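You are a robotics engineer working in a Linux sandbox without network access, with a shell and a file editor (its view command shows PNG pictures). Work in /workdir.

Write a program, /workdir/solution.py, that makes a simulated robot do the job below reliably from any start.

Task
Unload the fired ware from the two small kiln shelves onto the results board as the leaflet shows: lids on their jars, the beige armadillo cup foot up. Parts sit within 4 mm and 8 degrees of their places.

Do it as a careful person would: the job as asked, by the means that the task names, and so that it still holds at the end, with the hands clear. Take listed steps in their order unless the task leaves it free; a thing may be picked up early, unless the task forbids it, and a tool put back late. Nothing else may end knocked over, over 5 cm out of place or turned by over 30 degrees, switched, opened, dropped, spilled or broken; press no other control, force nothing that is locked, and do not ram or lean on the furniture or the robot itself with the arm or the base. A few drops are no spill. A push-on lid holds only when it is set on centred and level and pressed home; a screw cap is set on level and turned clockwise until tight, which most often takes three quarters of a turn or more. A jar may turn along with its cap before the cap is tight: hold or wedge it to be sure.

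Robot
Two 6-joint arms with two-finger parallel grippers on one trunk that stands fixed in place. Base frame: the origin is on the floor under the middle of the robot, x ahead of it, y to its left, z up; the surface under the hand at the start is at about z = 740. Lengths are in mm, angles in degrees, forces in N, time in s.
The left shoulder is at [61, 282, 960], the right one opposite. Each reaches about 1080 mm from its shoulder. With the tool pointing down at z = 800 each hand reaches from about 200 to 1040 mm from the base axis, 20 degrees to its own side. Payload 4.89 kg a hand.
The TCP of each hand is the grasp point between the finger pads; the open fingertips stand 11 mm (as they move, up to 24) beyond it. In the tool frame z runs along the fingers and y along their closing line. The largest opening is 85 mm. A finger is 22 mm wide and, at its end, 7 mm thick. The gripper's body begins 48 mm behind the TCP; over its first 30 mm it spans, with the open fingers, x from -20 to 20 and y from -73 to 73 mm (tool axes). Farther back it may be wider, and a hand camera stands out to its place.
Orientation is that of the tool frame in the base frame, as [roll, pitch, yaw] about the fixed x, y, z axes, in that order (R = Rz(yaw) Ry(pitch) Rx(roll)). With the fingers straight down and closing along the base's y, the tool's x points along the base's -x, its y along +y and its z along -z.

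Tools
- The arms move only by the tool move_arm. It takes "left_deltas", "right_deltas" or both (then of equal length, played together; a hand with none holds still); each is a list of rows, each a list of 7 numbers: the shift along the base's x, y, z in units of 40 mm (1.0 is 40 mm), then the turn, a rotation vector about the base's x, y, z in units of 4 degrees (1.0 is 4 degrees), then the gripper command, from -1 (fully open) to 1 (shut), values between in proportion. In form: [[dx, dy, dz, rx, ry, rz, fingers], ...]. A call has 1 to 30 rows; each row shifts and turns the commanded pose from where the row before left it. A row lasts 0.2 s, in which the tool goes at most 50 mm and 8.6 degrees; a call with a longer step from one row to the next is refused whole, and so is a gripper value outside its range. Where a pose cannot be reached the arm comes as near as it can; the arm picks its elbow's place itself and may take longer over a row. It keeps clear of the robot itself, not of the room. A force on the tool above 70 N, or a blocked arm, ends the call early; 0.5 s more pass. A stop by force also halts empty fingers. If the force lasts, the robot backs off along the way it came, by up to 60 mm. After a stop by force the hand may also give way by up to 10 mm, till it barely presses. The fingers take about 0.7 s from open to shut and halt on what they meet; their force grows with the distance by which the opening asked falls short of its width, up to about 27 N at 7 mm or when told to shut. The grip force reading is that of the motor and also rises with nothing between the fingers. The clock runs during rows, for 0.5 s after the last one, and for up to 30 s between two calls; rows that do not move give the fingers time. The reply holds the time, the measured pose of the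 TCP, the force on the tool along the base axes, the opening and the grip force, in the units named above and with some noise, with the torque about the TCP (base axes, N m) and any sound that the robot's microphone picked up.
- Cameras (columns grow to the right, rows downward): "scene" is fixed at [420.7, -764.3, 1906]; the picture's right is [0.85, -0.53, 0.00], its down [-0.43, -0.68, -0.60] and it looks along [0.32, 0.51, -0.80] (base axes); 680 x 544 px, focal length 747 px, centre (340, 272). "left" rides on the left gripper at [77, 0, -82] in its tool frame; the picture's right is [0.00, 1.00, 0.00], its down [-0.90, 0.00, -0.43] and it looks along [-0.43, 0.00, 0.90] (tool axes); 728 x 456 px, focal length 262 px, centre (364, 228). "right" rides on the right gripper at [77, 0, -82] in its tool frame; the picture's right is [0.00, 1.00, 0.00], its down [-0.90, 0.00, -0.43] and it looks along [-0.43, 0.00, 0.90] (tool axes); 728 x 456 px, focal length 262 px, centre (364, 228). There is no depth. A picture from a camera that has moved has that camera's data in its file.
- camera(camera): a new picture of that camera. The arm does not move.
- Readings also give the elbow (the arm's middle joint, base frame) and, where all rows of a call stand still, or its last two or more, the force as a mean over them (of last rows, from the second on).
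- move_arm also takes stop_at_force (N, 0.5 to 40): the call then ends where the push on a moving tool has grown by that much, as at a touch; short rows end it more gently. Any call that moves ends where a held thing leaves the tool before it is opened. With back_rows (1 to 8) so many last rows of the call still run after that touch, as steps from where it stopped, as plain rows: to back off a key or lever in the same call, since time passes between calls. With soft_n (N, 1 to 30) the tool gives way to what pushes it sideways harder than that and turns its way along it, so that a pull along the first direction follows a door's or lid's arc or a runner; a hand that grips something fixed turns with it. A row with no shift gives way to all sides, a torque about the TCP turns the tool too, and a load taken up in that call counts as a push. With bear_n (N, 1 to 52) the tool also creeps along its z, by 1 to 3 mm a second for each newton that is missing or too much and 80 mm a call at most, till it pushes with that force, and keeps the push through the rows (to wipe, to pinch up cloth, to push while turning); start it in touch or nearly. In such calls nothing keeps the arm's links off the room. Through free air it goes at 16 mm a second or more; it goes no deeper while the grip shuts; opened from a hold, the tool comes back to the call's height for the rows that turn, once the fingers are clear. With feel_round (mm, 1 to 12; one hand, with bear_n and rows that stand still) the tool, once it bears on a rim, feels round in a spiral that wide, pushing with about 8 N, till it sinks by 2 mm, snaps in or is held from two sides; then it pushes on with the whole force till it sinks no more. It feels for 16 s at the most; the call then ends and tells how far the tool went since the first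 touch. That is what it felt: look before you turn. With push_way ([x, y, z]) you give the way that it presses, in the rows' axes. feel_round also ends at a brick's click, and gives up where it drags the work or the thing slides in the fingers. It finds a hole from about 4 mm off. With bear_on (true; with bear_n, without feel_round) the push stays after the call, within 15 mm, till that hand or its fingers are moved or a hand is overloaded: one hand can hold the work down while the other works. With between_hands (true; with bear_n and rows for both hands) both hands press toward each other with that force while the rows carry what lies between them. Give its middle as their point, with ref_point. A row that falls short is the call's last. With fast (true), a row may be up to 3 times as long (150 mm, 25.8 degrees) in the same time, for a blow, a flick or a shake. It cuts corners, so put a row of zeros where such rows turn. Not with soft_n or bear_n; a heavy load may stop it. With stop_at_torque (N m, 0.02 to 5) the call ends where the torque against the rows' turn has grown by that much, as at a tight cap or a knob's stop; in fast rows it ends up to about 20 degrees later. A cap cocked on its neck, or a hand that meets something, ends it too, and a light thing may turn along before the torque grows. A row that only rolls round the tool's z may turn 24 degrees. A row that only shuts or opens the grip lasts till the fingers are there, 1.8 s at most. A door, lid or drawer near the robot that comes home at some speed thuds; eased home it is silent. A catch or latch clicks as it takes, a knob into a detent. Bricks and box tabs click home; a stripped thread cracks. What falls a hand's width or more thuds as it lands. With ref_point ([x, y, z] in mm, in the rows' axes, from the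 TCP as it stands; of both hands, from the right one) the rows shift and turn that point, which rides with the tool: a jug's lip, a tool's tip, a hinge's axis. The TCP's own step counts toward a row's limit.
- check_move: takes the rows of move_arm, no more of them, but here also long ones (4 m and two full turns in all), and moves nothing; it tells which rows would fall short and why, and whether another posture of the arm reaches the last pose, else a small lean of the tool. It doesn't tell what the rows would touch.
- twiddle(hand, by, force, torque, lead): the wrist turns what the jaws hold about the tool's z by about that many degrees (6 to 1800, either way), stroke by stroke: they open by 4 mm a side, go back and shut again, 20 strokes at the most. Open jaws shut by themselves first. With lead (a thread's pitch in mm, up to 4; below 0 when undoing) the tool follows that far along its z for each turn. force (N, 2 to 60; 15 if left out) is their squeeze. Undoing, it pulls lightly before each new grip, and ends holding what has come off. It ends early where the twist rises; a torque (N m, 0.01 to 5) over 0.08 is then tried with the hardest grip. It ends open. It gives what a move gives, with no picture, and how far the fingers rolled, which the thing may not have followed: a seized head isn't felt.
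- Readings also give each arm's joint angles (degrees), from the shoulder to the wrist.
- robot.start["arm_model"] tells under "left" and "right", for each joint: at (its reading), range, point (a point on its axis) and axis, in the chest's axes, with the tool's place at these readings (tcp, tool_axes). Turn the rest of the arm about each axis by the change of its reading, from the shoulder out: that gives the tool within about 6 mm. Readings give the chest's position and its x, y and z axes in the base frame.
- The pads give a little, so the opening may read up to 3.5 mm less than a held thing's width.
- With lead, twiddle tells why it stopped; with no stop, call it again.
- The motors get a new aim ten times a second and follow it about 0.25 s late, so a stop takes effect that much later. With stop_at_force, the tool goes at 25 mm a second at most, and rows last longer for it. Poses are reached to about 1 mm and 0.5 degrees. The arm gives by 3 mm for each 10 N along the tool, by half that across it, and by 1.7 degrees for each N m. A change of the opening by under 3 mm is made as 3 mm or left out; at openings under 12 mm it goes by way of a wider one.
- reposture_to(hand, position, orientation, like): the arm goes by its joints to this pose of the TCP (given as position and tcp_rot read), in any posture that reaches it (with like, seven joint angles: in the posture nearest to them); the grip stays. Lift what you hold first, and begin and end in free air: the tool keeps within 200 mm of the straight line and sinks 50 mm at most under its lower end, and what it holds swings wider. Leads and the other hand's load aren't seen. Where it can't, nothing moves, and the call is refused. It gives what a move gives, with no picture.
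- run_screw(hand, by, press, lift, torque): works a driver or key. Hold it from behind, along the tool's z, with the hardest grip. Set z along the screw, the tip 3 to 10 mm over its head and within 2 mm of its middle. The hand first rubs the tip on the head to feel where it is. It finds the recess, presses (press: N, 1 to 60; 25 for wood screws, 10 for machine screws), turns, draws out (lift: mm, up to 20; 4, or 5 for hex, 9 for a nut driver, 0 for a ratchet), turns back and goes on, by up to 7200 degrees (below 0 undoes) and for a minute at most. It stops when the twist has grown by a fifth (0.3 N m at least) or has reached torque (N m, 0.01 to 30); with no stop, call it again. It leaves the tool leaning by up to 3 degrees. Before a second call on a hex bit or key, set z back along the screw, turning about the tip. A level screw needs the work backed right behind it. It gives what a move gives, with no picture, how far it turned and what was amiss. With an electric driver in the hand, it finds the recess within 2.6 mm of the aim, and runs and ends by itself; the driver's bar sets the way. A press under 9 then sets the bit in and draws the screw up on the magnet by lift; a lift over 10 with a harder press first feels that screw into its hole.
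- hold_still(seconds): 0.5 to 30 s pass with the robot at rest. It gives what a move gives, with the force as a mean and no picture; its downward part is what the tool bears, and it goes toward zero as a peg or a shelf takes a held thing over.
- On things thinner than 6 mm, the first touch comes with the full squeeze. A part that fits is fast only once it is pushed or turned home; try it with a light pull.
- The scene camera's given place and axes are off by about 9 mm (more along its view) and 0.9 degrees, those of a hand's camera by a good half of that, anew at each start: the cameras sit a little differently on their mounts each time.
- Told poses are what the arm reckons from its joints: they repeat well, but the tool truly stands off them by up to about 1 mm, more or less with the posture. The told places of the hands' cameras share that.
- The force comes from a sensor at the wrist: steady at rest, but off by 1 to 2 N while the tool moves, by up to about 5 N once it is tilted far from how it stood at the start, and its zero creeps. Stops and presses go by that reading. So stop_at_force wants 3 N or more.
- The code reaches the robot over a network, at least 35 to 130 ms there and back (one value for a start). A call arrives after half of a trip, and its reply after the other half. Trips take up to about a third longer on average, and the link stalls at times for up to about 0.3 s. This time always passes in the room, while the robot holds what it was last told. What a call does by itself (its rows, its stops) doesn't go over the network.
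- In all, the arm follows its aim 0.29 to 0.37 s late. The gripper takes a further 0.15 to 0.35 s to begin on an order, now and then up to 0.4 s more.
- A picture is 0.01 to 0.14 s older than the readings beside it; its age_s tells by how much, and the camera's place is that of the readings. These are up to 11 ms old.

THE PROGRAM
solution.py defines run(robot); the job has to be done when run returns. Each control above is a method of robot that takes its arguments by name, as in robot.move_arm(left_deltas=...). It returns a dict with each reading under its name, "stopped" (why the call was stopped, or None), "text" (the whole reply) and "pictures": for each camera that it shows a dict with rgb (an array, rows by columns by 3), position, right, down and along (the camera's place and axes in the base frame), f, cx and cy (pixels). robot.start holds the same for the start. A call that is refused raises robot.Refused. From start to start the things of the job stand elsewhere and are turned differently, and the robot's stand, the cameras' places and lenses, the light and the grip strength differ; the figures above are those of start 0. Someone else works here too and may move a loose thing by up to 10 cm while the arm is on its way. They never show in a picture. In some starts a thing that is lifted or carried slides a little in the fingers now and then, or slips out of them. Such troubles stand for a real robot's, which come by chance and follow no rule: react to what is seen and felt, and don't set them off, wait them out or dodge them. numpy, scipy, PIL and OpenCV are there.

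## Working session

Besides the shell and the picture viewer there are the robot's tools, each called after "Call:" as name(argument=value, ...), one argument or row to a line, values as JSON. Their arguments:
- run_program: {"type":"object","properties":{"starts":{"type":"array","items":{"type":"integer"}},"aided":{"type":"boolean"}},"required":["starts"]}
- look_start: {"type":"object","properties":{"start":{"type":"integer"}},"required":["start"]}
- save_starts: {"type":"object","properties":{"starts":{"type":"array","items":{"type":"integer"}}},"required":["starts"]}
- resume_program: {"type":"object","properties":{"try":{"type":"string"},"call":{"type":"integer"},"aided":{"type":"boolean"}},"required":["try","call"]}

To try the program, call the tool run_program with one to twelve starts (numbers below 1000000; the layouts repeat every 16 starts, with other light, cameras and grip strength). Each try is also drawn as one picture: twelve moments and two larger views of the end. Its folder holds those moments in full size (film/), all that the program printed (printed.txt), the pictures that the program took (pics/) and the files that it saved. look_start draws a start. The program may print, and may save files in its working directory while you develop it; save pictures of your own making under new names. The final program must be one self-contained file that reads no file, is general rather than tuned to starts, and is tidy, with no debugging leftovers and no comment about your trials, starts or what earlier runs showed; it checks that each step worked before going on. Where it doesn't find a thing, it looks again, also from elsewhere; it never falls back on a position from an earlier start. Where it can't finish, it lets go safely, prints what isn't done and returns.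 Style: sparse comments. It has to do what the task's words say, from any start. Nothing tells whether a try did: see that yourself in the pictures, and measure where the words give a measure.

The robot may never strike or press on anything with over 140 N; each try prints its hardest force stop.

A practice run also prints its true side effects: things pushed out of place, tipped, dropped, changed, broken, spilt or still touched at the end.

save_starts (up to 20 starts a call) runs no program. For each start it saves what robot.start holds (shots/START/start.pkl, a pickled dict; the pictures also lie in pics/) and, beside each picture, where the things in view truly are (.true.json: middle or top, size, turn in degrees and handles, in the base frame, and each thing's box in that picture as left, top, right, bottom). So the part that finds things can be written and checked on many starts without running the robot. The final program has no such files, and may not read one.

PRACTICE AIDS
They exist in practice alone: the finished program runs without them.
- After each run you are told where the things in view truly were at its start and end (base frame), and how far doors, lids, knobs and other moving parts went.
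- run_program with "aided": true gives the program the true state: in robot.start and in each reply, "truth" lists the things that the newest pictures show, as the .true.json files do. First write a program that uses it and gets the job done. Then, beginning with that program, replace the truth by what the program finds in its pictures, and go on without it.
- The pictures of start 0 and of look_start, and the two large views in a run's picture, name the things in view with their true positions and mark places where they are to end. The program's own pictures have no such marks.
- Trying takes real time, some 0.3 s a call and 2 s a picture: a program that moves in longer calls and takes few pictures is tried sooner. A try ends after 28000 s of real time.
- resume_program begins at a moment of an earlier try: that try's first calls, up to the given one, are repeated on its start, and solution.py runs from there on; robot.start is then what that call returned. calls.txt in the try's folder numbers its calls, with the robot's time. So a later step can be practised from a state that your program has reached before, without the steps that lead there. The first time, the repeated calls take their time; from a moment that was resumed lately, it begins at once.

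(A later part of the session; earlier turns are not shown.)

Call:
run_program(
  starts=[1,2,3,4],
  aided=true,
)

```text
start 1: the program ran to its end; ended at 632 s after 322 calls; force stops 0; side effects: none; picture: runs/009_start1/film.png
truly, at the start (base frame, mm): results board middle [812.0, -52.0, 763.0], turned -94.0 degrees; armadillo cup middle [830.0, -360.0, 787.0], turned -80.0 degrees; armadillo cup middle [841.0, 371.0, 787.0], turned -93.0 degrees; armadillo cup middle [745.0, 245.0, 787.0], turned -93.0 degrees; armadillo cup middle [919.0, -344.0, 787.0], turned -80.0 degrees; spice jar middle [935.0, 236.0, 792.0], turned -93.0 degrees; spice jar lid middle [941.0, -472.0, 781.0], turned -170.0 degrees; spice jar middle [1017.0, -327.0, 792.0], turned -80.0 degrees; spice jar lid middle [840.0, 241.0, 781.0], turned 177.0 degrees; spice jar middle [1040.0, -455.0, 792.0], turned -80.0 degrees; spice jar lid middle [751.0, 375.0, 781.0], turned 177.0 degrees; posy vase middle [941.0, 366.0, 806.0], turned -93.0 degrees; posy vase middle [979.0, -399.0, 806.0], turned -80.0 degrees; draw ring middle [853.0, -488.0, 772.0], turned -80.0 degrees; draw ring middle [793.0, 308.0, 772.0], turned -93.0 degrees; draw ring middle [886.0, -416.0, 772.0], turned -80.0 degrees
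truly, at the end (base frame, mm): results board middle [812.0, -52.0, 763.0], turned -94.0 degrees; armadillo cup middle [816.0, 68.0, 776.0], turned 69.0 degrees; armadillo cup middle [809.0, -11.0, 776.0], turned -103.0 degrees; armadillo cup middle [804.0, -92.0, 776.0], turned -96.0 degrees; armadillo cup middle [797.0, -171.0, 776.0], turned 51.0 degrees; spice jar middle [891.0, 23.0, 781.0], turned -124.0 degrees; spice jar lid middle [892.0, 22.0, 817.0], turned -133.0 degrees; spice jar middle [884.0, -59.0, 781.0], turned 57.0 degrees; spice jar lid middle [885.0, -60.0, 817.0], turned 143.0 degrees; spice jar middle [878.0, -137.0, 781.0], turned -114.0 degrees; spice jar lid middle [878.0, -137.0, 817.0], turned 131.0 degrees; posy vase middle [899.0, 102.0, 795.0], turned -107.0 degrees; posy vase middle [873.0, -218.0, 795.0], turned -90.0 degrees; draw ring middle [748.0, 118.0, 769.0], turned -67.0 degrees; draw ring middle [743.0, 61.0, 769.0], turned -91.0 degrees; draw ring middle [739.0, 3.0, 769.0], turned -83.0 degrees
 0.9
===== yellow ring 507.6
way yellow ring left 1.1 1.1
  [257 pic left]
pick yellow ring 0.85 [796.8 305.1 765. ] [ 4.1 -2.6 -0. ]
width 35.6 [-0.7 -1.3  0.1]
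  [261 pic left]
grip 0.74 [-1.2  0.2  0.6] [-0.2  0.5 -0.1]
  [263 pic left]
grip 0.77 [-0.7  0.2  0.1] [ 0.  -3.1  0. ]
landing yellow ring goal 0.6
  [265 pic left]
grip 0.77 [-0.5  0.1 -0.2] [ 0.  -2.5  0. ]
board 0.78 shown 0.12 [0.1 0.  0. ]
  [267 pic left]
grip 0.75 [-0.6  0.1 -0.2] [ 0.1 -1.9  0. ]
down True gap -0.5 [-0.7 -0.8  0.6] 35.6
  [271 pic left]
board 0.82 shown 0.11 [-0.2 -0.4  0. ]
placed yellow ring 0.53 [ 0.2 -0.   0.3] tilt 1.1
===== orange ring 537.9
way orange ring right 1.2 1.2
  [274 pic right]
pick orange ring 0.84 [ 885.7 -415.7  765. ] [ 0.2  0.1 -0. ]
width 34.8 [-0.8  1.7  0.5]
  [277 pic right]
grip 0.85 [-0.6  0.2  0.2] [0.7 0.3 0.2]
  [279 pic right]
grip 0.89 [ 0.1  0.2 -0.6] [-0.  -0.7  0. ]
landing orange ring goal 0.6
  [281 pic right]
grip 0.83 [-0.2  0.2 -0.3] [ 0.1 -1.   0. ]
board 0.82 shown 0.21 [0.3 0.1 0. ]
  [283 pic right]
grip 0.82 [-0.5  0.2  0.1] [ 0.  -1.8  0. ]
board 0.85 shown 0.20 [-0.3  0.3  0. ]
down True gap -0.0 [-0.4  1.4  1.7] 34.8
  [287 pic right]
board 0.84 shown 0.22 [ 0.1 -0.   0. ]
placed orange ring 0.64 [-2.5  2.1 -0.5] tilt 2.4
===== dark ring 567.0
way dark ring left 1.9 1.9
  [290 pic left]
pick dark ring 0.76 [893.9 301.6 765. ] [ 4.4 -1.7 -0. ]
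width 35.6 [-0.3 -1.1  0.2]
  [294 pic left]
grip 0.72 [-0.2  0.3 -0.4] [0.2 1.  0.1]
  [296 pic left]
grip 0.87 [-0.1  0.1 -0.5] [ 0.1 -3.1  0. ]
landing dark ring goal 1.3
  [298 pic left]
grip 0.86 [-0.6  0.2  0. ] [ 0.1 -3.4  0. ]
board 0.72 shown 0.18 [ 0.2 -0.2  0. ]
  [300 pic left]
grip 0.74 [-0.7  0.2  0.4] [ 0.1 -5.2  0. ]
board 0.71 shown 0.11 [-0.1  0.   0. ]
down True gap -0.3 [-0.6 -0.5  0.4] 35.6
  [304 pic left]
board 0.77 shown 0.15 [-0.1 -0.2  0. ]
weak beige cup 0.42
placed dark ring 0.62 [-2.1 -1.8 -2.5] tilt 3.1
===== cone pack 597.4
way cone pack right 4.9 4.9
  [307 pic right]
pick cone pack 0.86 [ 788.5 -432.7  765. ] [-0.7  0.   0. ]
width 26.0 [-1.3  1.1  1. ]
  [310 pic right]
grip 0.89 [ 0.5  0.2 -0.8] [0.1 0.1 0. ]
  [312 pic right]
grip 0.91 [ 0.6  0.1 -0.9] [0.  0.6 0. ]
landing cone pack goal 4.1
  [314 pic right]
grip 0.77 [ 1.2  0.1 -1.7] [0.1 1.6 0. ]
  [316 pic right]
grip 0.75 [-0.8  0.4  1.1] [ 0.  -6.5  0. ]
down True gap -0.1 [-0.8  0.9  1.4] 26.0
  [321 pic right]
placed cone pack 0.76 [-0.1 -0.1  1.6] tilt 0.1
Not done: []
calls 322 real 598

start 2: the program ran to its end; ended at 297 s after 138 calls; force stops 0; side effects: res lid1 is still touched; picture: runs/009_start2/film.png
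truly, at the start (base frame, mm): results board middle [839.0, 44.0, 763.0], turned -98.0 degrees; armadillo cup middle [762.0, -255.0, 787.0], turned -86.0 degrees; armadillo cup middle [934.0, 463.0, 787.0], turned -93.0 degrees; armadillo cup middle [836.0, 339.0, 787.0], turned -93.0 degrees; armadillo cup middle [852.0, -248.0, 787.0], turned -86.0 degrees; spice jar middle [1026.0, 328.0, 792.0], turned -93.0 degrees; spice jar lid middle [862.0, -378.0, 781.0], turned -176.0 degrees; spice jar middle [951.0, -240.0, 792.0], turned -86.0 degrees; spice jar lid middle [931.0, 333.0, 781.0], turned 177.0 degrees; spice jar middle [961.0, -370.0, 792.0], turned -86.0 degrees; spice jar lid middle [844.0, 468.0, 781.0], turned 177.0 degrees; posy vase middle [1034.0, 457.0, 806.0], turned -93.0 degrees; posy vase middle [906.0, -309.0, 806.0], turned -86.0 degrees; draw ring middle [772.0, -385.0, 772.0], turned -86.0 degrees; draw ring middle [885.0, 401.0, 772.0], turned -93.0 degrees; draw ring middle [812.0, -316.0, 772.0], turned -86.0 degrees
truly, at the end (base frame, mm): results board middle [839.0, 44.0, 763.0], turned -98.0 degrees; armadillo cup middle [762.0, -255.0, 787.0], turned -86.0 degrees; armadillo cup middle [852.0, -248.0, 787.0], turned -86.0 degrees; spice jar middle [921.0, 113.0, 781.0], turned -91.0 degrees; spice jar lid middle [922.0, 112.0, 817.0], turned 123.0 degrees; spice jar middle [911.0, 33.0, 781.0], turned 12.0 degrees; spice jar lid middle [907.0, 34.0, 824.0], turned 142.0 degrees; spice jar middle [899.0, -46.0, 781.0], turned 4.0 degrees; spice jar lid middle [844.0, 468.0, 781.0], turned 177.0 degrees; posy vase middle [1034.0, 457.0, 806.0], turned -93.0 degrees; posy vase middle [906.0, -309.0, 806.0], turned -86.0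 degrees; draw ring middle [772.0, -385.0, 772.0], turned -86.0 degrees; draw ring middle [812.0, -316.0, 772.0], turned -86.0 degrees; slumped cone pat middle [714.0, -325.0, 792.0], turned -86.0 degrees; results leaflet middle [1150.0, -7.0, 873.0], turned -88.0 degrees; small kiln shelf middle [842.0, -314.0, 752.0], turned -176.0 degrees
 lid 206.9
way blue lid right 1.6 6.1
  [90 pic right]
pick blue lid 0.80 [ 862.2 -377.5  765. ] [-0.   0.1 -0. ]
width 20.7 [-0.2 -0.9  0.1]
  [93 pic right]
grip 0.95 [-0.1 -0.   0.3] [-0.5 -0.9 -0.1]
  [95 pic right]
grip 0.95 [ 0.  -0.   0.2] [-0.3 -0.5 -0.1]
landing blue lid bench 0.3
  [97 pic right]
grip 0.88 [ 0.3 -0.1 -0.2] [ 0.2 -0.5  0.1]
board 0.89 shown 0.48 [-0.2  0.3 -0. ]
  [99 pic right]
grip 0.85 [-0.1 -0.   0.3] [ 0.1 -0.6  0. ]
board 0.87 shown 0.37 [0.2 0.2 0. ]
down True gap -0.1 [-0.4 -0.2  1.2] 20.7
  [103 pic right]
board 0.87 shown 0.45 [ 0.  -0.3  0. ]
placed blue lid 0.70 [ 0.2  0.4 -0.5] tilt 0.8
way blue lid left 1.4 1.4
  [106 pic left]
board 0.85 shown 0.45 [ 0.2 -0.5  0. ]
pick blue lid 0.75 [753.2   3.6 762. ] [-0. -0. -0.]
width 20.4 [ 0.3  0.2 -0.1]
  [109 pic left]
grip 0.87 [-1.9 -0.1  5.1] [-0.4 23.9 -0.1]
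  [111 pic left]
grip 0.88 [-2.3 -0.1  5.4] [-0.2 24.2 -0. ]
landing blue lid goal 0.2
  [113 pic left]
grip 0.91 [-2.2 -0.3  5.2] [-1.  22.5 -0.2]
board 0.88 shown 0.33 [0.4 0.4 0. ]
jar [ 1.2  0.1 -0. ]
  [115 pic left]
grip 0.91 [-0.2 -0.   0.5] [ 0.6 -0.9  0.2]
board 0.89 shown 0.30 [ 0.2 -0.1  0. ]
jar [ 0.2 -0.1  0. ]
down True gap -0.1 [0.  0.6 1.4] 20.4
  [120 pic left]
board 0.84 shown 0.39 [-0.2  0.   0. ]
placed blue lid 0.76 [ 0.  -0.2 -1. ] tilt 0.5
===== black lid 270.1
way black lid left 2.2 2.2
  [122 pic left]
pick black lid 0.82 [931.6 333.3 765. ] [ 0.1 -0.3 -0. ]
width 20.4 [0.7 0.8 0.5]
  [125 pic left]
grip 0.94 [-0.2 -0.   0.5] [ 0.3 -0.7  0.1]
  [127 pic left]
grip 0.94 [-0.1 -0.   0.5] [ 0.2 -0.4  0.1]
landing black lid goal 0.5
  [129 pic left]
grip 0.95 [-0.1 -0.   0.4] [ 0.1 -0.7  0. ]
board 0.81 shown 0.40 [-0.2 -0.2  0. ]
jar [-0.8  0.2  0. ]
  [131 pic left]
grip 0.95 [-0.3 -0.   0.6] [-0.1 -0.9 -0. ]
board 0.81 shown 0.37 [ 0.  -0.2  0. ]
jar [-0.2  0.2  0. ]
down True gap 5.7 [ 1.7  0.4 -0.3] 19.9
  [134 pic left]
grip 0.86 [-1.5 -0.2 -0.1] [ 0.8 -7.4  0.3]
board 0.80 shown 0.37 [-0.   0.4  0. ]
jar [-0.2 -0.   0. ]
down True gap 5.9 [1.7 0.2 0.9] 19.9
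  [137 pic left]
grip 0.86 [-1.2 -0.2 -0.4] [ 0.8 -6.9  0.3]
board 0.80 shown 0.38 [ 0. -0.  0.]
jar [-0.2  0.2  0. ]
down True gap 6.3 [1.5 0.3 0.9] 19.9
black lid: the black lid does not go home
Stopped: the black lid does not go home
Not done: ['black lid', 'amber lid', 'white vase', 'teal vase', 'green cup', 'rust cup', 'red cup', 'beige cup', 'cream ring', 'yellow ring', 'orange ring', 'dark ring', 'cone pack']
calls 138 real 257

start 3: the program ran to its end; ended at 656 s after 337 calls; force stops 0; side effects: none; picture: runs/009_start3/film.png
truly, at the start (base frame, mm): results board middle [787.0, -17.0, 763.0], turned -102.0 degrees; armadillo cup middle [702.0, -304.0, 787.0], turned -88.0 degrees; armadillo cup middle [790.0, 437.0, 787.0], turned -93.0 degrees; armadillo cup middle [693.0, 312.0, 787.0], turned -93.0 degrees; armadillo cup middle [792.0, -301.0, 787.0], turned -88.0 degrees; spice jar middle [882.0, 301.0, 792.0], turned -93.0 degrees; spice jar lid middle [796.0, -431.0, 781.0], turned -178.0 degrees; spice jar middle [892.0, -298.0, 792.0], turned -88.0 degrees; spice jar lid middle [788.0, 307.0, 781.0], turned 177.0 degrees; spice jar middle [896.0, -427.0, 792.0], turned -88.0 degrees; spice jar lid middle [700.0, 441.0, 781.0], turned 177.0 degrees; posy vase middle [889.0, 431.0, 806.0], turned -93.0 degrees; posy vase middle [844.0, -364.0, 806.0], turned -88.0 degrees; draw ring middle [706.0, -434.0, 772.0], turned -88.0 degrees; draw ring middle [741.0, 374.0, 772.0], turned -93.0 degrees; draw ring middle [749.0, -367.0, 772.0], turned -88.0 degrees
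truly, at the end (base frame, mm): results board middle [787.0, -17.0, 763.0], turned -102.0 degrees; armadillo cup middle [805.0, 101.0, 776.0], turned 2.0 degrees; armadillo cup middle [789.0, 23.0, 776.0], turned -118.0 degrees; armadillo cup middle [773.0, -56.0, 776.0], turned -110.0 degrees; armadillo cup middle [757.0, -133.0, 776.0], turned -25.0 degrees; spice jar middle [874.0, 46.0, 781.0], turned -107.0 degrees; spice jar lid middle [875.0, 46.0, 817.0], turned -132.0 degrees; spice jar middle [858.0, -31.0, 781.0], turned 71.0 degrees; spice jar lid middle [859.0, -31.0, 817.0], turned 139.0 degrees; spice jar middle [842.0, -109.0, 781.0], turned -110.0 degrees; spice jar lid middle [842.0, -110.0, 817.0], turned 128.0 degrees; posy vase middle [892.0, 125.0, 795.0], turned -114.0 degrees; posy vase middle [827.0, -190.0, 795.0], turned -91.0 degrees; draw ring middle [744.0, 160.0, 769.0], turned -45.0 degrees; draw ring middle [732.0, 103.0, 769.0], turned -95.0 degrees; draw ring middle [721.0, 46.0, 769.0], turned -101.0 degrees
 pic left]
pick yellow ring 0.84 [741.2 373.5 765. ] [ 0.4 -0.4 -0. ]
width 35.6 [0.2 0.2 1. ]
  [278 pic left]
grip 0.82 [-1.3  0.3  1.3] [0.6 0.6 0.2]
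  [280 pic left]
grip 0.81 [-0.8  0.3  0.7] [ 0.4 -3.5  0.1]
landing yellow ring goal 0.5
  [282 pic left]
grip 0.79 [-0.5  0.3  0.2] [ 0.2 -2.2  0. ]
board 0.95 shown 0.12 [-0.5 -0.1  0. ]
  [284 pic left]
grip 0.73 [-0.4  0.3 -0.1] [ 0.5 -3.   0.1]
board 0.81 shown 0.11 [0. 0. 0.]
down True gap -0.2 [0.7 1.1 1.4] 35.6
  [288 pic left]
board 0.80 shown 0.15 [0.1 0.  0. ]
placed yellow ring 0.61 [-2.2  0.1 -0.4] tilt 0.9
===== orange ring 563.6
way orange ring right 1.3 1.3
  [291 pic right]
pick orange ring 0.82 [ 749.3 -367.8  765. ] [-0. -0. -0.]
width 35.6 [-0.6  0.2 -0.1]
  [294 pic right]
grip 0.76 [-0.6  0.3  0.5] [-0.1  1.  -0. ]
  [296 pic right]
grip 0.83 [ 0.   0.3 -0.2] [-0.  -1.8 -0. ]
landing orange ring goal 0.7
  [298 pic right]
grip 0.81 [-0.7  0.3  0.7] [ 0.1 -3.6  0. ]
board 0.84 shown 0.22 [-0.3 -0.2  0. ]
  [300 pic right]
grip 0.79 [-0.6  0.3  0.6] [ 0.4 -3.5  0.1]
board 0.79 shown 0.19 [0.1 0.  0. ]
down True gap -0.1 [-0.5  0.2  0.3] 35.6
  [304 pic right]
board 0.83 shown 0.23 [-0.1  0.2  0. ]
placed orange ring 0.55 [-0.2 -0.1 -0.4] tilt 1.6
===== dark ring 592.4
way dark ring left 1.6 1.6
  [307 pic left]
pick dark ring 0.77 [838.3 368.5 765. ] [-0.1 -0.5 -0. ]
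width 35.2 [0.4 0.6 1.2]
  [310 pic left]
grip 0.76 [-0.3  0.3  0.1] [-0.1  1.  -0. ]
  [312 pic left]
grip 0.82 [ 0.5  0.3 -1.1] [-0.1 -2.5 -0. ]
landing dark ring goal 0.6
  [314 pic left]
grip 0.87 [-0.   0.3 -0.5] [-0.1 -3.2 -0.1]
board 0.81 shown 0.12 [-0.2 -0.1  0. ]
  [316 pic left]
grip 0.83 [ 0.   0.2 -0.6] [-0.3 -2.1 -0.1]
down True gap -0.1 [1.1 0.5 1.5] 35.2
  [320 pic left]
board 0.83 shown 0.13 [0.1 0.  0. ]
placed dark ring 0.64 [-1.2 -1.4 -2.9] tilt 1.7
===== cone pack 622.2
way cone pack right 3.3 3.3
  [323 pic right]
pick cone pack 0.90 [ 651.3 -371.2  765. ] [-0.4  0.1  0. ]
width 26.0 [-0.7  0.3  0.3]
  [326 pic right]
grip 0.87 [ 0.4  0.1 -1.4] [-0.1  4.4 -0. ]
  [328 pic right]
grip 0.90 [ 0.   0.2 -0.6] [-0.2  2.8 -0.1]
landing cone pack goal 1.7
  [330 pic right]
grip 0.63 [ 0.1  0.2 -0.8] [0.5 2.1 0.1]
board 0.88 shown 0.13 [-0.1  0.1  0. ]
weak orange ring 0.44
  [332 pic right]
grip 0.71 [-0.3  0.4  1.8] [ 0.5 -6.1  0.1]
down True gap 0.3 [-0.1  0.8  1.1] 26.0
  [336 pic right]
board 0.79 shown 0.10 [-0.   0.3  0. ]
placed cone pack 0.76 [-0.1 -0.3  0.7] tilt 0.6
Not done: []
calls 337 real 622

start 4: the program ran to its end; ended at 343 s after 162 calls; force stops 0; side effects: none; picture: runs/009_start4/film.png
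truly, at the start (base frame, mm): results board middle [849.0, 12.0, 763.0], turned -97.0 degrees; armadillo cup middle [809.0, -294.0, 787.0], turned -101.0 degrees; armadillo cup middle [883.0, 439.0, 787.0], turned -99.0 degrees; armadillo cup middle [773.0, 326.0, 787.0], turned -99.0 degrees; armadillo cup middle [898.0, -311.0, 787.0], turned -101.0 degrees; spice jar middle [961.0, 295.0, 792.0], turned -99.0 degrees; spice jar lid middle [872.0, -439.0, 781.0], turned 169.0 degrees; spice jar middle [996.0, -331.0, 792.0], turned -101.0 degrees; spice jar lid middle [867.0, 310.0, 781.0], turned 171.0 degrees; spice jar middle [970.0, -458.0, 792.0], turned -101.0 degrees; spice jar lid middle [794.0, 454.0, 781.0], turned 171.0 degrees; posy vase middle [982.0, 423.0, 806.0], turned -99.0 degrees; posy vase middle [934.0, -385.0, 806.0], turned -101.0 degrees; draw ring middle [784.0, -421.0, 772.0], turned -101.0 degrees; draw ring middle [828.0, 382.0, 772.0], turned -99.0 degrees; draw ring middle [841.0, -366.0, 772.0], turned -101.0 degrees
truly, at the end (base frame, mm): results board middle [849.0, 12.0, 763.0], turned -97.0 degrees; armadillo cup middle [809.0, -294.0, 787.0], turned -101.0 degrees; armadillo cup middle [883.0, 439.0, 787.0], turned -99.0 degrees; armadillo cup middle [773.0, 326.0, 787.0], turned -99.0 degrees; armadillo cup middle [898.0, -311.0, 787.0], turned -101.0 degrees; spice jar middle [931.0, 82.0, 781.0], turned -124.0 degrees; spice jar lid middle [931.0, 82.0, 817.0], turned -136.0 degrees; spice jar middle [921.0, 2.0, 781.0], turned -87.0 degrees; spice jar lid middle [920.0, 2.0, 817.0], turned 133.0 degrees; spice jar middle [911.0, -76.0, 781.0], turned -15.0 degrees; spice jar lid middle [912.0, -77.0, 817.0],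 turned 122.0 degrees; posy vase middle [982.0, 423.0, 806.0], turned -99.0 degrees; posy vase middle [934.0, -385.0, 806.0], turned -101.0 degrees; draw ring middle [784.0, -421.0, 772.0], turned -101.0 degrees; draw ring middle [828.0, 382.0, 772.0], turned -99.0 degrees; draw ring middle [841.0, -366.0, 772.0], turned -101.0 degrees
ick blue lid 0.66 [ 871.7 -438.9  765. ] [-1.   0.7 -0. ]
width 20.0 [ 0.5 -0.7  0.2]
  [94 pic right]
grip 0.80 [-0.8  0.2  0.2] [-0.8  1.  -0.5]
  [96 pic right]
grip 0.80 [-1.1  0.3  0.5] [-0.8  1.4 -0.5]
landing blue lid goal 2.9
  [98 pic right]
grip 0.86 [-1.5  0.4  1.5] [ 0.6 -1.9  0.4]
board 0.86 shown 0.26 [-0.2 -0.2 -0. ]
jar [0. 0. 0.]
  [100 pic right]
grip 0.87 [-1.3  0.4  1.3] [ 0.3 -1.7  0.2]
board 0.84 shown 0.28 [-0.2 -0.1 -0. ]
jar [0. 0. 0.]
down True gap -0.1 [-0.6 -0.6  2. ] 19.5
  [104 pic right]
board 0.89 shown 0.26 [ 0.3  0.1 -0. ]
placed blue lid 0.60 [ 0.6 -1.  -0.3] tilt 0.5
===== black lid 233.1
way black lid left 3.3 3.3
  [107 pic left]
board 0.77 shown 0.10 [-0.1  0.9 -0. ]
pick black lid 0.74 [867.3 309.5 765. ] [ 0.4 -0.8 -0. ]
width 20.3 [ 1.5 -1.3  0.9]
  [110 pic left]
grip 0.89 [-1.   0.3  0.9] [-0.3 -0.9 -0.1]
  [112 pic left]
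grip 0.89 [-1.1  0.3  1.1] [-0.4 -0.6 -0.2]
landing black lid goal 1.2
  [114 pic left]
grip 0.86 [-1.   0.2  0.9] [-0.3 -0.8 -0.2]
board 0.77 shown 0.34 [ 0.4 -0.6  0. ]
jar [0. 0. 0.]
  [116 pic left]
grip 0.87 [-1.   0.3  0.9] [-0.3 -1.  -0.1]
board 0.75 shown 0.33 [-0.6 -0.1 -0. ]
jar [0. 0. 0.]
down True gap -0.0 [ 1.5 -0.9  1.1] 20.3
  [121 pic left]
board 0.77 shown 0.37 [ 0.5  0.3 -0. ]
placed black lid 0.71 [-1.3 -0.2 -1.9] tilt 0.6
===== amber lid 262.5
way amber lid left 5.1 5.1
  [123 pic left]
pick amber lid 0.53 [794.7 453.3 765. ] [-0.  -0.3 -0. ]
width 20.3 [ 1.2 -1.8  0.6]
  [126 pic left]
grip 0.75 [-0.9  0.4  1.2] [ 0.8 -0.5  0.5]
  [128 pic left]
grip 0.79 [-0.9  0.5  1.2] [ 0.6 -0.4  0.3]
landing amber lid goal 2.3
  [130 pic left]
grip 0.78 [-0.1  0.1  0.6] [ 0.9 -0.2  0.5]
board 0.75 shown 0.36 [-0.2 -0.7 -0. ]
jar [0. 0. 0.]
  [132 pic left]
grip 0.81 [-0.2  0.2  0.6] [ 0.6 -0.5  0.4]
board 0.81 shown 0.27 [-0.3  0.1 -0. ]
jar [0. 0. 0.]
down True gap 0.2 [ 1.9 -0.6  1.8] 20.3
  [136 pic left]
board 0.76 shown 0.37 [-0.1 -0.1 -0. ]
placed amber lid 0.44 [0.5 0.3 0.1] tilt 0.8
  [138 pic left]
  [140 pic left]
  [142 pic left]
  [144 pic left]
  [146 pic left]
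  [148 pic left]
  [151 pic right]
  [153 pic right]
  [155 pic right]
  [158 pic left]
  [160 pic left]
  [162 pic left]
weak amber jar 0.23
amber lid: the amber lid was not found
Stopped: the amber lid was not found
Not done: ['amber jar', 'amber lid', 'white vase', 'teal vase', 'green cup', 'rust cup', 'red cup', 'beige cup', 'cream ring', 'yellow ring', 'orange ring', 'dark ring', 'cone pack']
calls 162 real 293
```

```bash
cd /workdir; ls; ls src dev runs; wc -l src/*.py solution.py; cat dev/build.sh; cat src/10_base.py src/05_note.py src/20_shapes.py
```

```text
dev
pics
runs
shots
solution.py
src
start0
tmp
dev:
ba.py
build.sh
lib.py
mini.py
rec.py
refine.py
replay.py
util.py

runs:
002_start0
003_start0
004_start0
005_start0
006_start1
006_start10
006_start11
006_start12
006_start2
006_start3
006_start4
006_start5
006_start6
006_start7
006_start8
006_start9
007_start0
008_start0
009_start1
009_start2
009_start3
009_start4

src:
05_note.py
10_base.py
20_shapes.py
30_view.py
35_find.py
40_arm.py
50_scene.py
60_plan.py
70_job.py
     2 src/05_note.py
    87 src/10_base.py
   169 src/20_shapes.py
   162 src/30_view.py
    56 src/35_find.py
   105 src/40_arm.py
   209 src/50_scene.py
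   109 src/60_plan.py
   342 src/70_job.py
  1278 solution.py
  2519 total
#!/bin/bash
cd /workdir; cat src/10_base.py src/05_note.py $(ls src/*.py | grep -v -e 05_ -e 10_) dev/rec.py > solution.py; python3 -c "import ast;ast.parse(open('solution.py').read())"; python3 -m pyflakes solution.py 2>/dev/null; wc -l solution.py
"""Unloads two kiln shelves onto the results board in the order of the leaflet.

Lengths are in mm and angles in degrees. A pose is a pair (position, axes) in the base frame.
"""
from collections import namedtuple
from functools import lru_cache

import cv2
import numpy as np
from scipy.spatial import cKDTree
from scipy.spatial.transform import Rotation

UP = np.array([0.0, 0.0, 1.0])
SIDE = {"left": 1, "right": -1}
OTHER = {"left": "right", "right": "left"}


class Trouble(Exception):
    """A step did not work out."""


def turn(vector):
    return Rotation.from_rotvec(np.radians(vector)).as_matrix()


def turn_of(axes):
    return np.degrees(Rotation.from_matrix(axes).as_rotvec())


def yawed(angle):
    c, s = np.cos(np.radians(angle)), np.sin(np.radians(angle))
    return np.array([[c, -s, 0], [s, c, 0], [0, 0, 1]])


def yaw_of(axes):
    return np.degrees(np.arctan2(axes[1, 0], axes[0, 0]))


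def wrap(angle):
    return (angle + 180) % 360 - 180


def norm(vectors):
    return np.linalg.norm(vectors, axis=-1)


def angle_between(a, b):
    return np.degrees(np.arctan2(norm(np.cross(a, b)), a @ b))


def swing(a, b):
    """The shortest turn that takes direction a to direction b."""
    axis = np.cross(a, b)
    return axis / (norm(axis) + 1e-12) * angle_between(a, b)


def compose(a, b):
    return a[0] + (a[1] @ b[0][..., None])[..., 0], a[1] @ b[1]


def inverse(pose):
    return -pose[1].T @ pose[0], pose[1].T


def shifted(pose, by):
    return pose[0] + by, pose[1]


def apply(pose, points):
    return points @ np.swapaxes(pose[1], -1, -2) + (pose[0] if pose[0].ndim == 1 else pose[0][:, None])


def stacked(poses):
    return tuple(np.array(column) for column in zip(*poses))


def one_of(poses, index):
    return poses[0][index], poses[1][index]


def attitude(heading, lean):
    """Tool axes that point down and lean toward the heading, with the camera on the upper side."""
    return yawed(heading) @ turn([0, -lean, 0]) @ np.diag([1.0, -1.0, -1.0])


def grid(*axes):
    return np.stack(np.meshgrid(*axes, indexing="ij"), -1).reshape(-1, len(axes))
def note(*a):
    print(*[np.round(x,1) if isinstance(x,np.ndarray) else x for x in a])


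# The pads meet a shape at this height and width, go up to `depth` past it and stay between `low` and `high`.
Grip = namedtuple("Grip", "height width depth low high")


class Shape:
    """An outline of (radius, height) pairs swept round an axis, or round a small rectangle."""

    def __init__(self, outline, creases, glaze, grips, core=(0, 0), extras=()):
        self.outline = np.array(outline, float)
        self.creases, self.glaze, self.grips = creases, glaze, grips
        self.core = np.array(core, float)
        self.extras = np.array(extras, float).reshape(-1, 3)
        self.radius, self.height = self.outline.max(0)
        self.extent = self.radius + norm(self.core)
        self.middle = UP * self.height / 2
        step = np.roll(self.outline, -1, 0) - self.outline
        self.normals = np.c_[step[:, 1], -step[:, 0]] / (norm(step)[:, None] + 1e-9)
        angles = np.radians(np.arange(0, 360, 7.5) + 3.75)
        outward = np.c_[np.cos(angles), np.sin(angles)]
        centres = np.sign(outward) * self.core
        if self.core.any():
            stations = []
            for k in range(0, 48, 3):
                if k % 12 == 0:
                    count = int(norm(centres[k] - centres[k - 1]) / 2.5)
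                    side = np.round(outward[k])
                    stations += [(c, side) for c in np.linspace(centres[k - 1], centres[k], count)]
                stations.append((centres[k + 1], outward[k + 1]))
            centres, outward = np.array(stations).transpose(1, 0, 2)
        self.centres, self.outward = centres, outward
        self.skin = self.sweep(self.outline)
        dense = [np.linspace(a, a + b, int(norm(b) / 2) + 2)[:-1] for a, b in zip(self.outline, step)]
        self.cloud = np.vstack([self.sweep(np.vstack(dense)).reshape(-1, 3), self.extras])
        self.hull = np.vstack([self.skin[:, ::2].reshape(-1, 3), self.extras])
        both = [np.round((self.outline * [s, 1] + [40, 5]) * 4).astype(np.int32) for s in (1, -1)]
        solid = np.zeros((400, 320), np.uint8)
        for half in both:
            cv2.fillPoly(solid, [half], 1)
        self.solid = cv2.erode(solid, np.ones((3, 3), np.uint8))[:, 160:] > 0

    def sweep(self, outline):
        flat = self.centres[None] + outline[:, 0, None, None] * self.outward[None]
        return np.dstack([flat, np.broadcast_to(outline[:, 1, None], flat.shape[:2])])

    def radial(self, points):
        return norm(np.maximum(abs(points[..., :2]) - self.core, 0))

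    def in_sight(self, points, eye):
        ray = (eye - points) / norm(eye - points)[:, None]
        probe = points[:, None] + ray[:, None] * np.arange(2, 2 * self.extent + self.height, 1.5)[:, None]
        r = np.minimum(self.radial(probe) * 4 + 0.5, 159).astype(int)
        z = np.clip((probe[..., 2] + 5) * 4 + 0.5, 0, 399).astype(int)
        return ~self.solid[z, r].any(1)

    def edges(self, eye):
        """Points and tangents of the outline and the creases that show from the eye."""
        ahead = ((eye[:2] - self.centres) * self.outward).sum(1)
        r, z = self.outline.T[:, :, None]
        facing = self.normals[:, :1] * (ahead - r) + self.normals[:, 1:] * (eye[2] - z)
        front = facing > 0
        before = np.roll(front, 1, 0)
        shown = front != before
        shown[self.creases] = (front | before)[self.creases]
        shown[self.outline[:, 0] == 0] = False
        points = [self.skin[shown]]
        along = np.c_[-self.outward[:, 1], self.outward[:, 0], np.zeros(len(ahead))]
        tangents = [along[np.nonzero(shown)[1]]]
        for j, k in zip(*np.nonzero(front[:-1] != np.roll(front, -1, 1)[:-1])):
            after = (k + 1) % len(ahead)
            share = facing[j, k] / (facing[j, k] - facing[j, after])
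            low, high = self.skin[j:j + 2, k] * (1 - share) + self.skin[j:j + 2, after] * share
            count = round(norm(high - low) / 3)
            if count and self.normals[j, 0] > 0:
                points.append(low + (high - low) * (np.arange(count)[:, None] + 0.5) / count)
                tangents.append(np.tile((high - low) / norm(high - low), (count, 1)))
        points, tangents = np.vstack(points), np.vstack(tangents)
        seen = self.in_sight(points, eye)
        return points[seen], tangents[seen]

    def glazed(self, eye):
        """Points of the coloured surface that show from the eye."""
        rows = np.array(self.glaze)
        points = self.sweep((self.outline[rows] + self.outline[rows + 1]) / 2)[:, ::2]
        lean = self.normals[rows]
        normals = np.dstack([lean[:, 0, None, None] * self.outward[None, ::2],
                             np.broadcast_to(lean[:, 1, None], points.shape[:2])])
        points = points[((eye - points) * normals).sum(2) > 0.15 * norm(eye - points)]
        return points[self.in_sight(points, eye)]


JAR = Shape([(0, 0), (21.8, 0), (24.4, 5.1), (25.8, 12), (27.2, 25), (27, 38), (27, 48.2), (26.3, 54), (24.9, 55.1),
             (22.6, 55), (22.5, 53), (23, 25), (20, 6), (0, 6)], [7, 9], [3, 4, 10, 11, 12],
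            [Grip(38, 54.2, 10, 11, 52)])
LID = Shape([(15.3, 0), (20.6, 0), (20.2, 7.6), (27.4, 7.4), (27.8, 12.3), (26.5, 14.4), (19.7, 18.3), (11.4, 20.3),
             (6.7, 21.3), (7.7, 23.9), (10.7, 27.7), (9.8, 30.1), (7.5, 31.5), (0, 31.5), (0, 9), (16.5, 9)],
            [0, 1], [3, 4, 5, 6, 7, 12, 14], [Grip(27.7, 21, 5, 23, 0)])
VASE = Shape([(0, 0), (15.4, 0), (20.3, 7), (22.4, 20), (23.1, 30), (21.3, 45), (17, 60), (14.3, 70), (15.8, 80.4),
              (14, 81), (11.7, 80.7), (11.3, 70), (18, 30), (14, 6), (0, 6)], [8, 10], [2, 3, 4, 5, 6, 7, 9],
             [Grip(70, 32.7, 7.5, 11, 0)])
CUP = Shape([(0, 2), (9, 2), (9.7, 0), (12, 0), (14.7, 4.1), (24.3, 10.2), (25.3, 15), (26.4, 25.1), (25.5, 34.9),
             (22.6, 42.5), (22, 44.3), (18.7, 43.8), (17, 41.1), (22, 25), (18, 11), (0, 9)],
            [2, 3, 11], [5, 6, 7, 8, 9, 10], [Grip(25, 57.6, 10, 11, 33.5)],
            extras=[yawed(a) @ [29, 0, z] for a in range(0, 360, 6) for z in (18, 25, 32)])
RING = Shape([(8.4, 2.1), (10.3, 0), (15.1, 0), (17.8, 2.5), (17.9, 12.8), (15.5, 15), (10.1, 15), (8.4, 13.4)],
             [0, 7], [1, 2, 3, 4, 5], [Grip(8.5, 35.6, 6, 3, 12)])
PACK = Shape([(0, 0), (1, 0), (3, 1), (4, 3), (4, 16), (3, 18), (1, 19), (0, 19)], [], [3, 4, 5],
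             [Grip(15, 25, 6, 10.5, 0)], core=(28.5, 8.5),
             extras=[(-27, 4, 20), (-23, 3.6, 35), (-19, 4, 55), (-7, 0, 20), (-4, 0, 32), (5, 0, 42), (12, 0, 37),
                     (14, -4, 20), (22, -5, 33), (32, -4, 24)])


class Plate:
    """Something flat, known by the circles and rectangles on its top."""

    middle = np.zeros(3)

    def __init__(self, circles, rectangles):
        points, tangents = [], []
        for u, v, z, radius in circles:
            angles = np.linspace(0, 2 * np.pi, int(8 + 1.2 * radius), endpoint=False)
            outward = np.c_[np.cos(angles), np.sin(angles), 0 * angles]
            points.append([u, v, z] + radius * outward)
            tangents.append(np.cross(UP, outward))
        for u, v, half_u, half_v in rectangles:
            corners = [u, v, 0] + np.array([(-1, -1, 0), (1, -1, 0), (1, 1, 0), (-1, 1, 0)]) * [half_u, half_v, 0]
            for a, b in zip(corners, np.roll(corners, -1, 0)):
                points.append(np.linspace(a, b, int(6 + norm(b - a) / 9))[1:-1])
                tangents.append(np.tile((b - a) / norm(b - a), (len(points[-1]), 1)))
        self.points, self.tangents = np.vstack(points), np.vstack(tangents)
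        self.half = np.array(rectangles[0][2:], float)

    def edges(self, eye):
        return self.points, self.tangents


TABLE_TOP, BOARD_TOP, SHELF_TOP, RECESS_DEPTH = 740.0, 762.0, 765.0, 8.0
RECESSES = [(-160, 72, 21.9), (-80, 72, 27.1), (0, 72, 27.1), (80, 72, 27.1), (160, 72, 21.9),
            (-120, -6, 22.95), (-40, -6, 22.95), (40, -6, 22.95), (120, -6, 29.3)]
PEGS = [(u, -78) for u in (-165, -107, -49, 9)]
PEG_HEIGHT, PEG_RADIUS = 24.0, 7.0
SLOT = (125, -78, 34.6, 14.6)
BOARD = Plate([(u, v, 0, r) for u, v, r in RECESSES] + [(u, v, PEG_HEIGHT, 4.45) for u, v in PEGS],
              [(0, 0, 200, 113), SLOT])
SHELF = Plate([], [(0, 0, 102, 152)])

# In the leaflet's order: name, shape, tint (see View.tint) and place on the board (across, along, height).
WARE = [
    ("blue jar", JAR, (-0.11, -0.38, -1.5), (-80, 72, -RECESS_DEPTH)),
    ("black jar", JAR, (0.06, 0.12, -1.95), (0, 72, -RECESS_DEPTH)),
    ("amber jar", JAR, (0.23, 0.72, -1.5), (80, 72, -RECESS_DEPTH)),
    ("blue lid", LID, (-0.17, -0.46, -0.9), "blue jar"),
    ("black lid", LID, (0.06, 0.12, -1.25), "black jar"),
    ("amber lid", LID, (0.19, 0.71, -0.7), "amber jar"),
    ("white vase", VASE, (0.07, 0.17, -0.25), (-160, 72, -RECESS_DEPTH)),
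    ("teal vase", VASE, (-0.27, -0.17, -0.6), (160, 72, -RECESS_DEPTH)),
    ("green cup", CUP, (-0.16, 0.13, -0.7), (-120, -6, -RECESS_DEPTH)),
    ("rust cup", CUP, (0.28, 0.44, -1.0), (-40, -6, -RECESS_DEPTH)),
    ("red cup", CUP, (0.31, 0.28, -0.8), (40, -6, -RECESS_DEPTH)),
    ("beige cup", CUP, (0.06, 0.24, -0.35), (120, -6, CUP.height - RECESS_DEPTH)),
    ("cream ring", RING, (0.04, 0.13, 0.0), (*PEGS[0], 0)),
    ("yellow ring", RING, (0.13, 0.57, -0.35), (*PEGS[1], 0)),
    ("orange ring", RING, (0.37, 0.64, -0.75), (*PEGS[2], 0)),
    ("dark ring", RING, (0.27, 0.37, -1.35), (*PEGS[3], 0)),
    ("cone pack", PACK, (0.18, 0.36, -0.65), (*SLOT[:2], -RECESS_DEPTH)),
]
FOOT_UP = ["beige cup"]
LID_SEAT = 47.5
```

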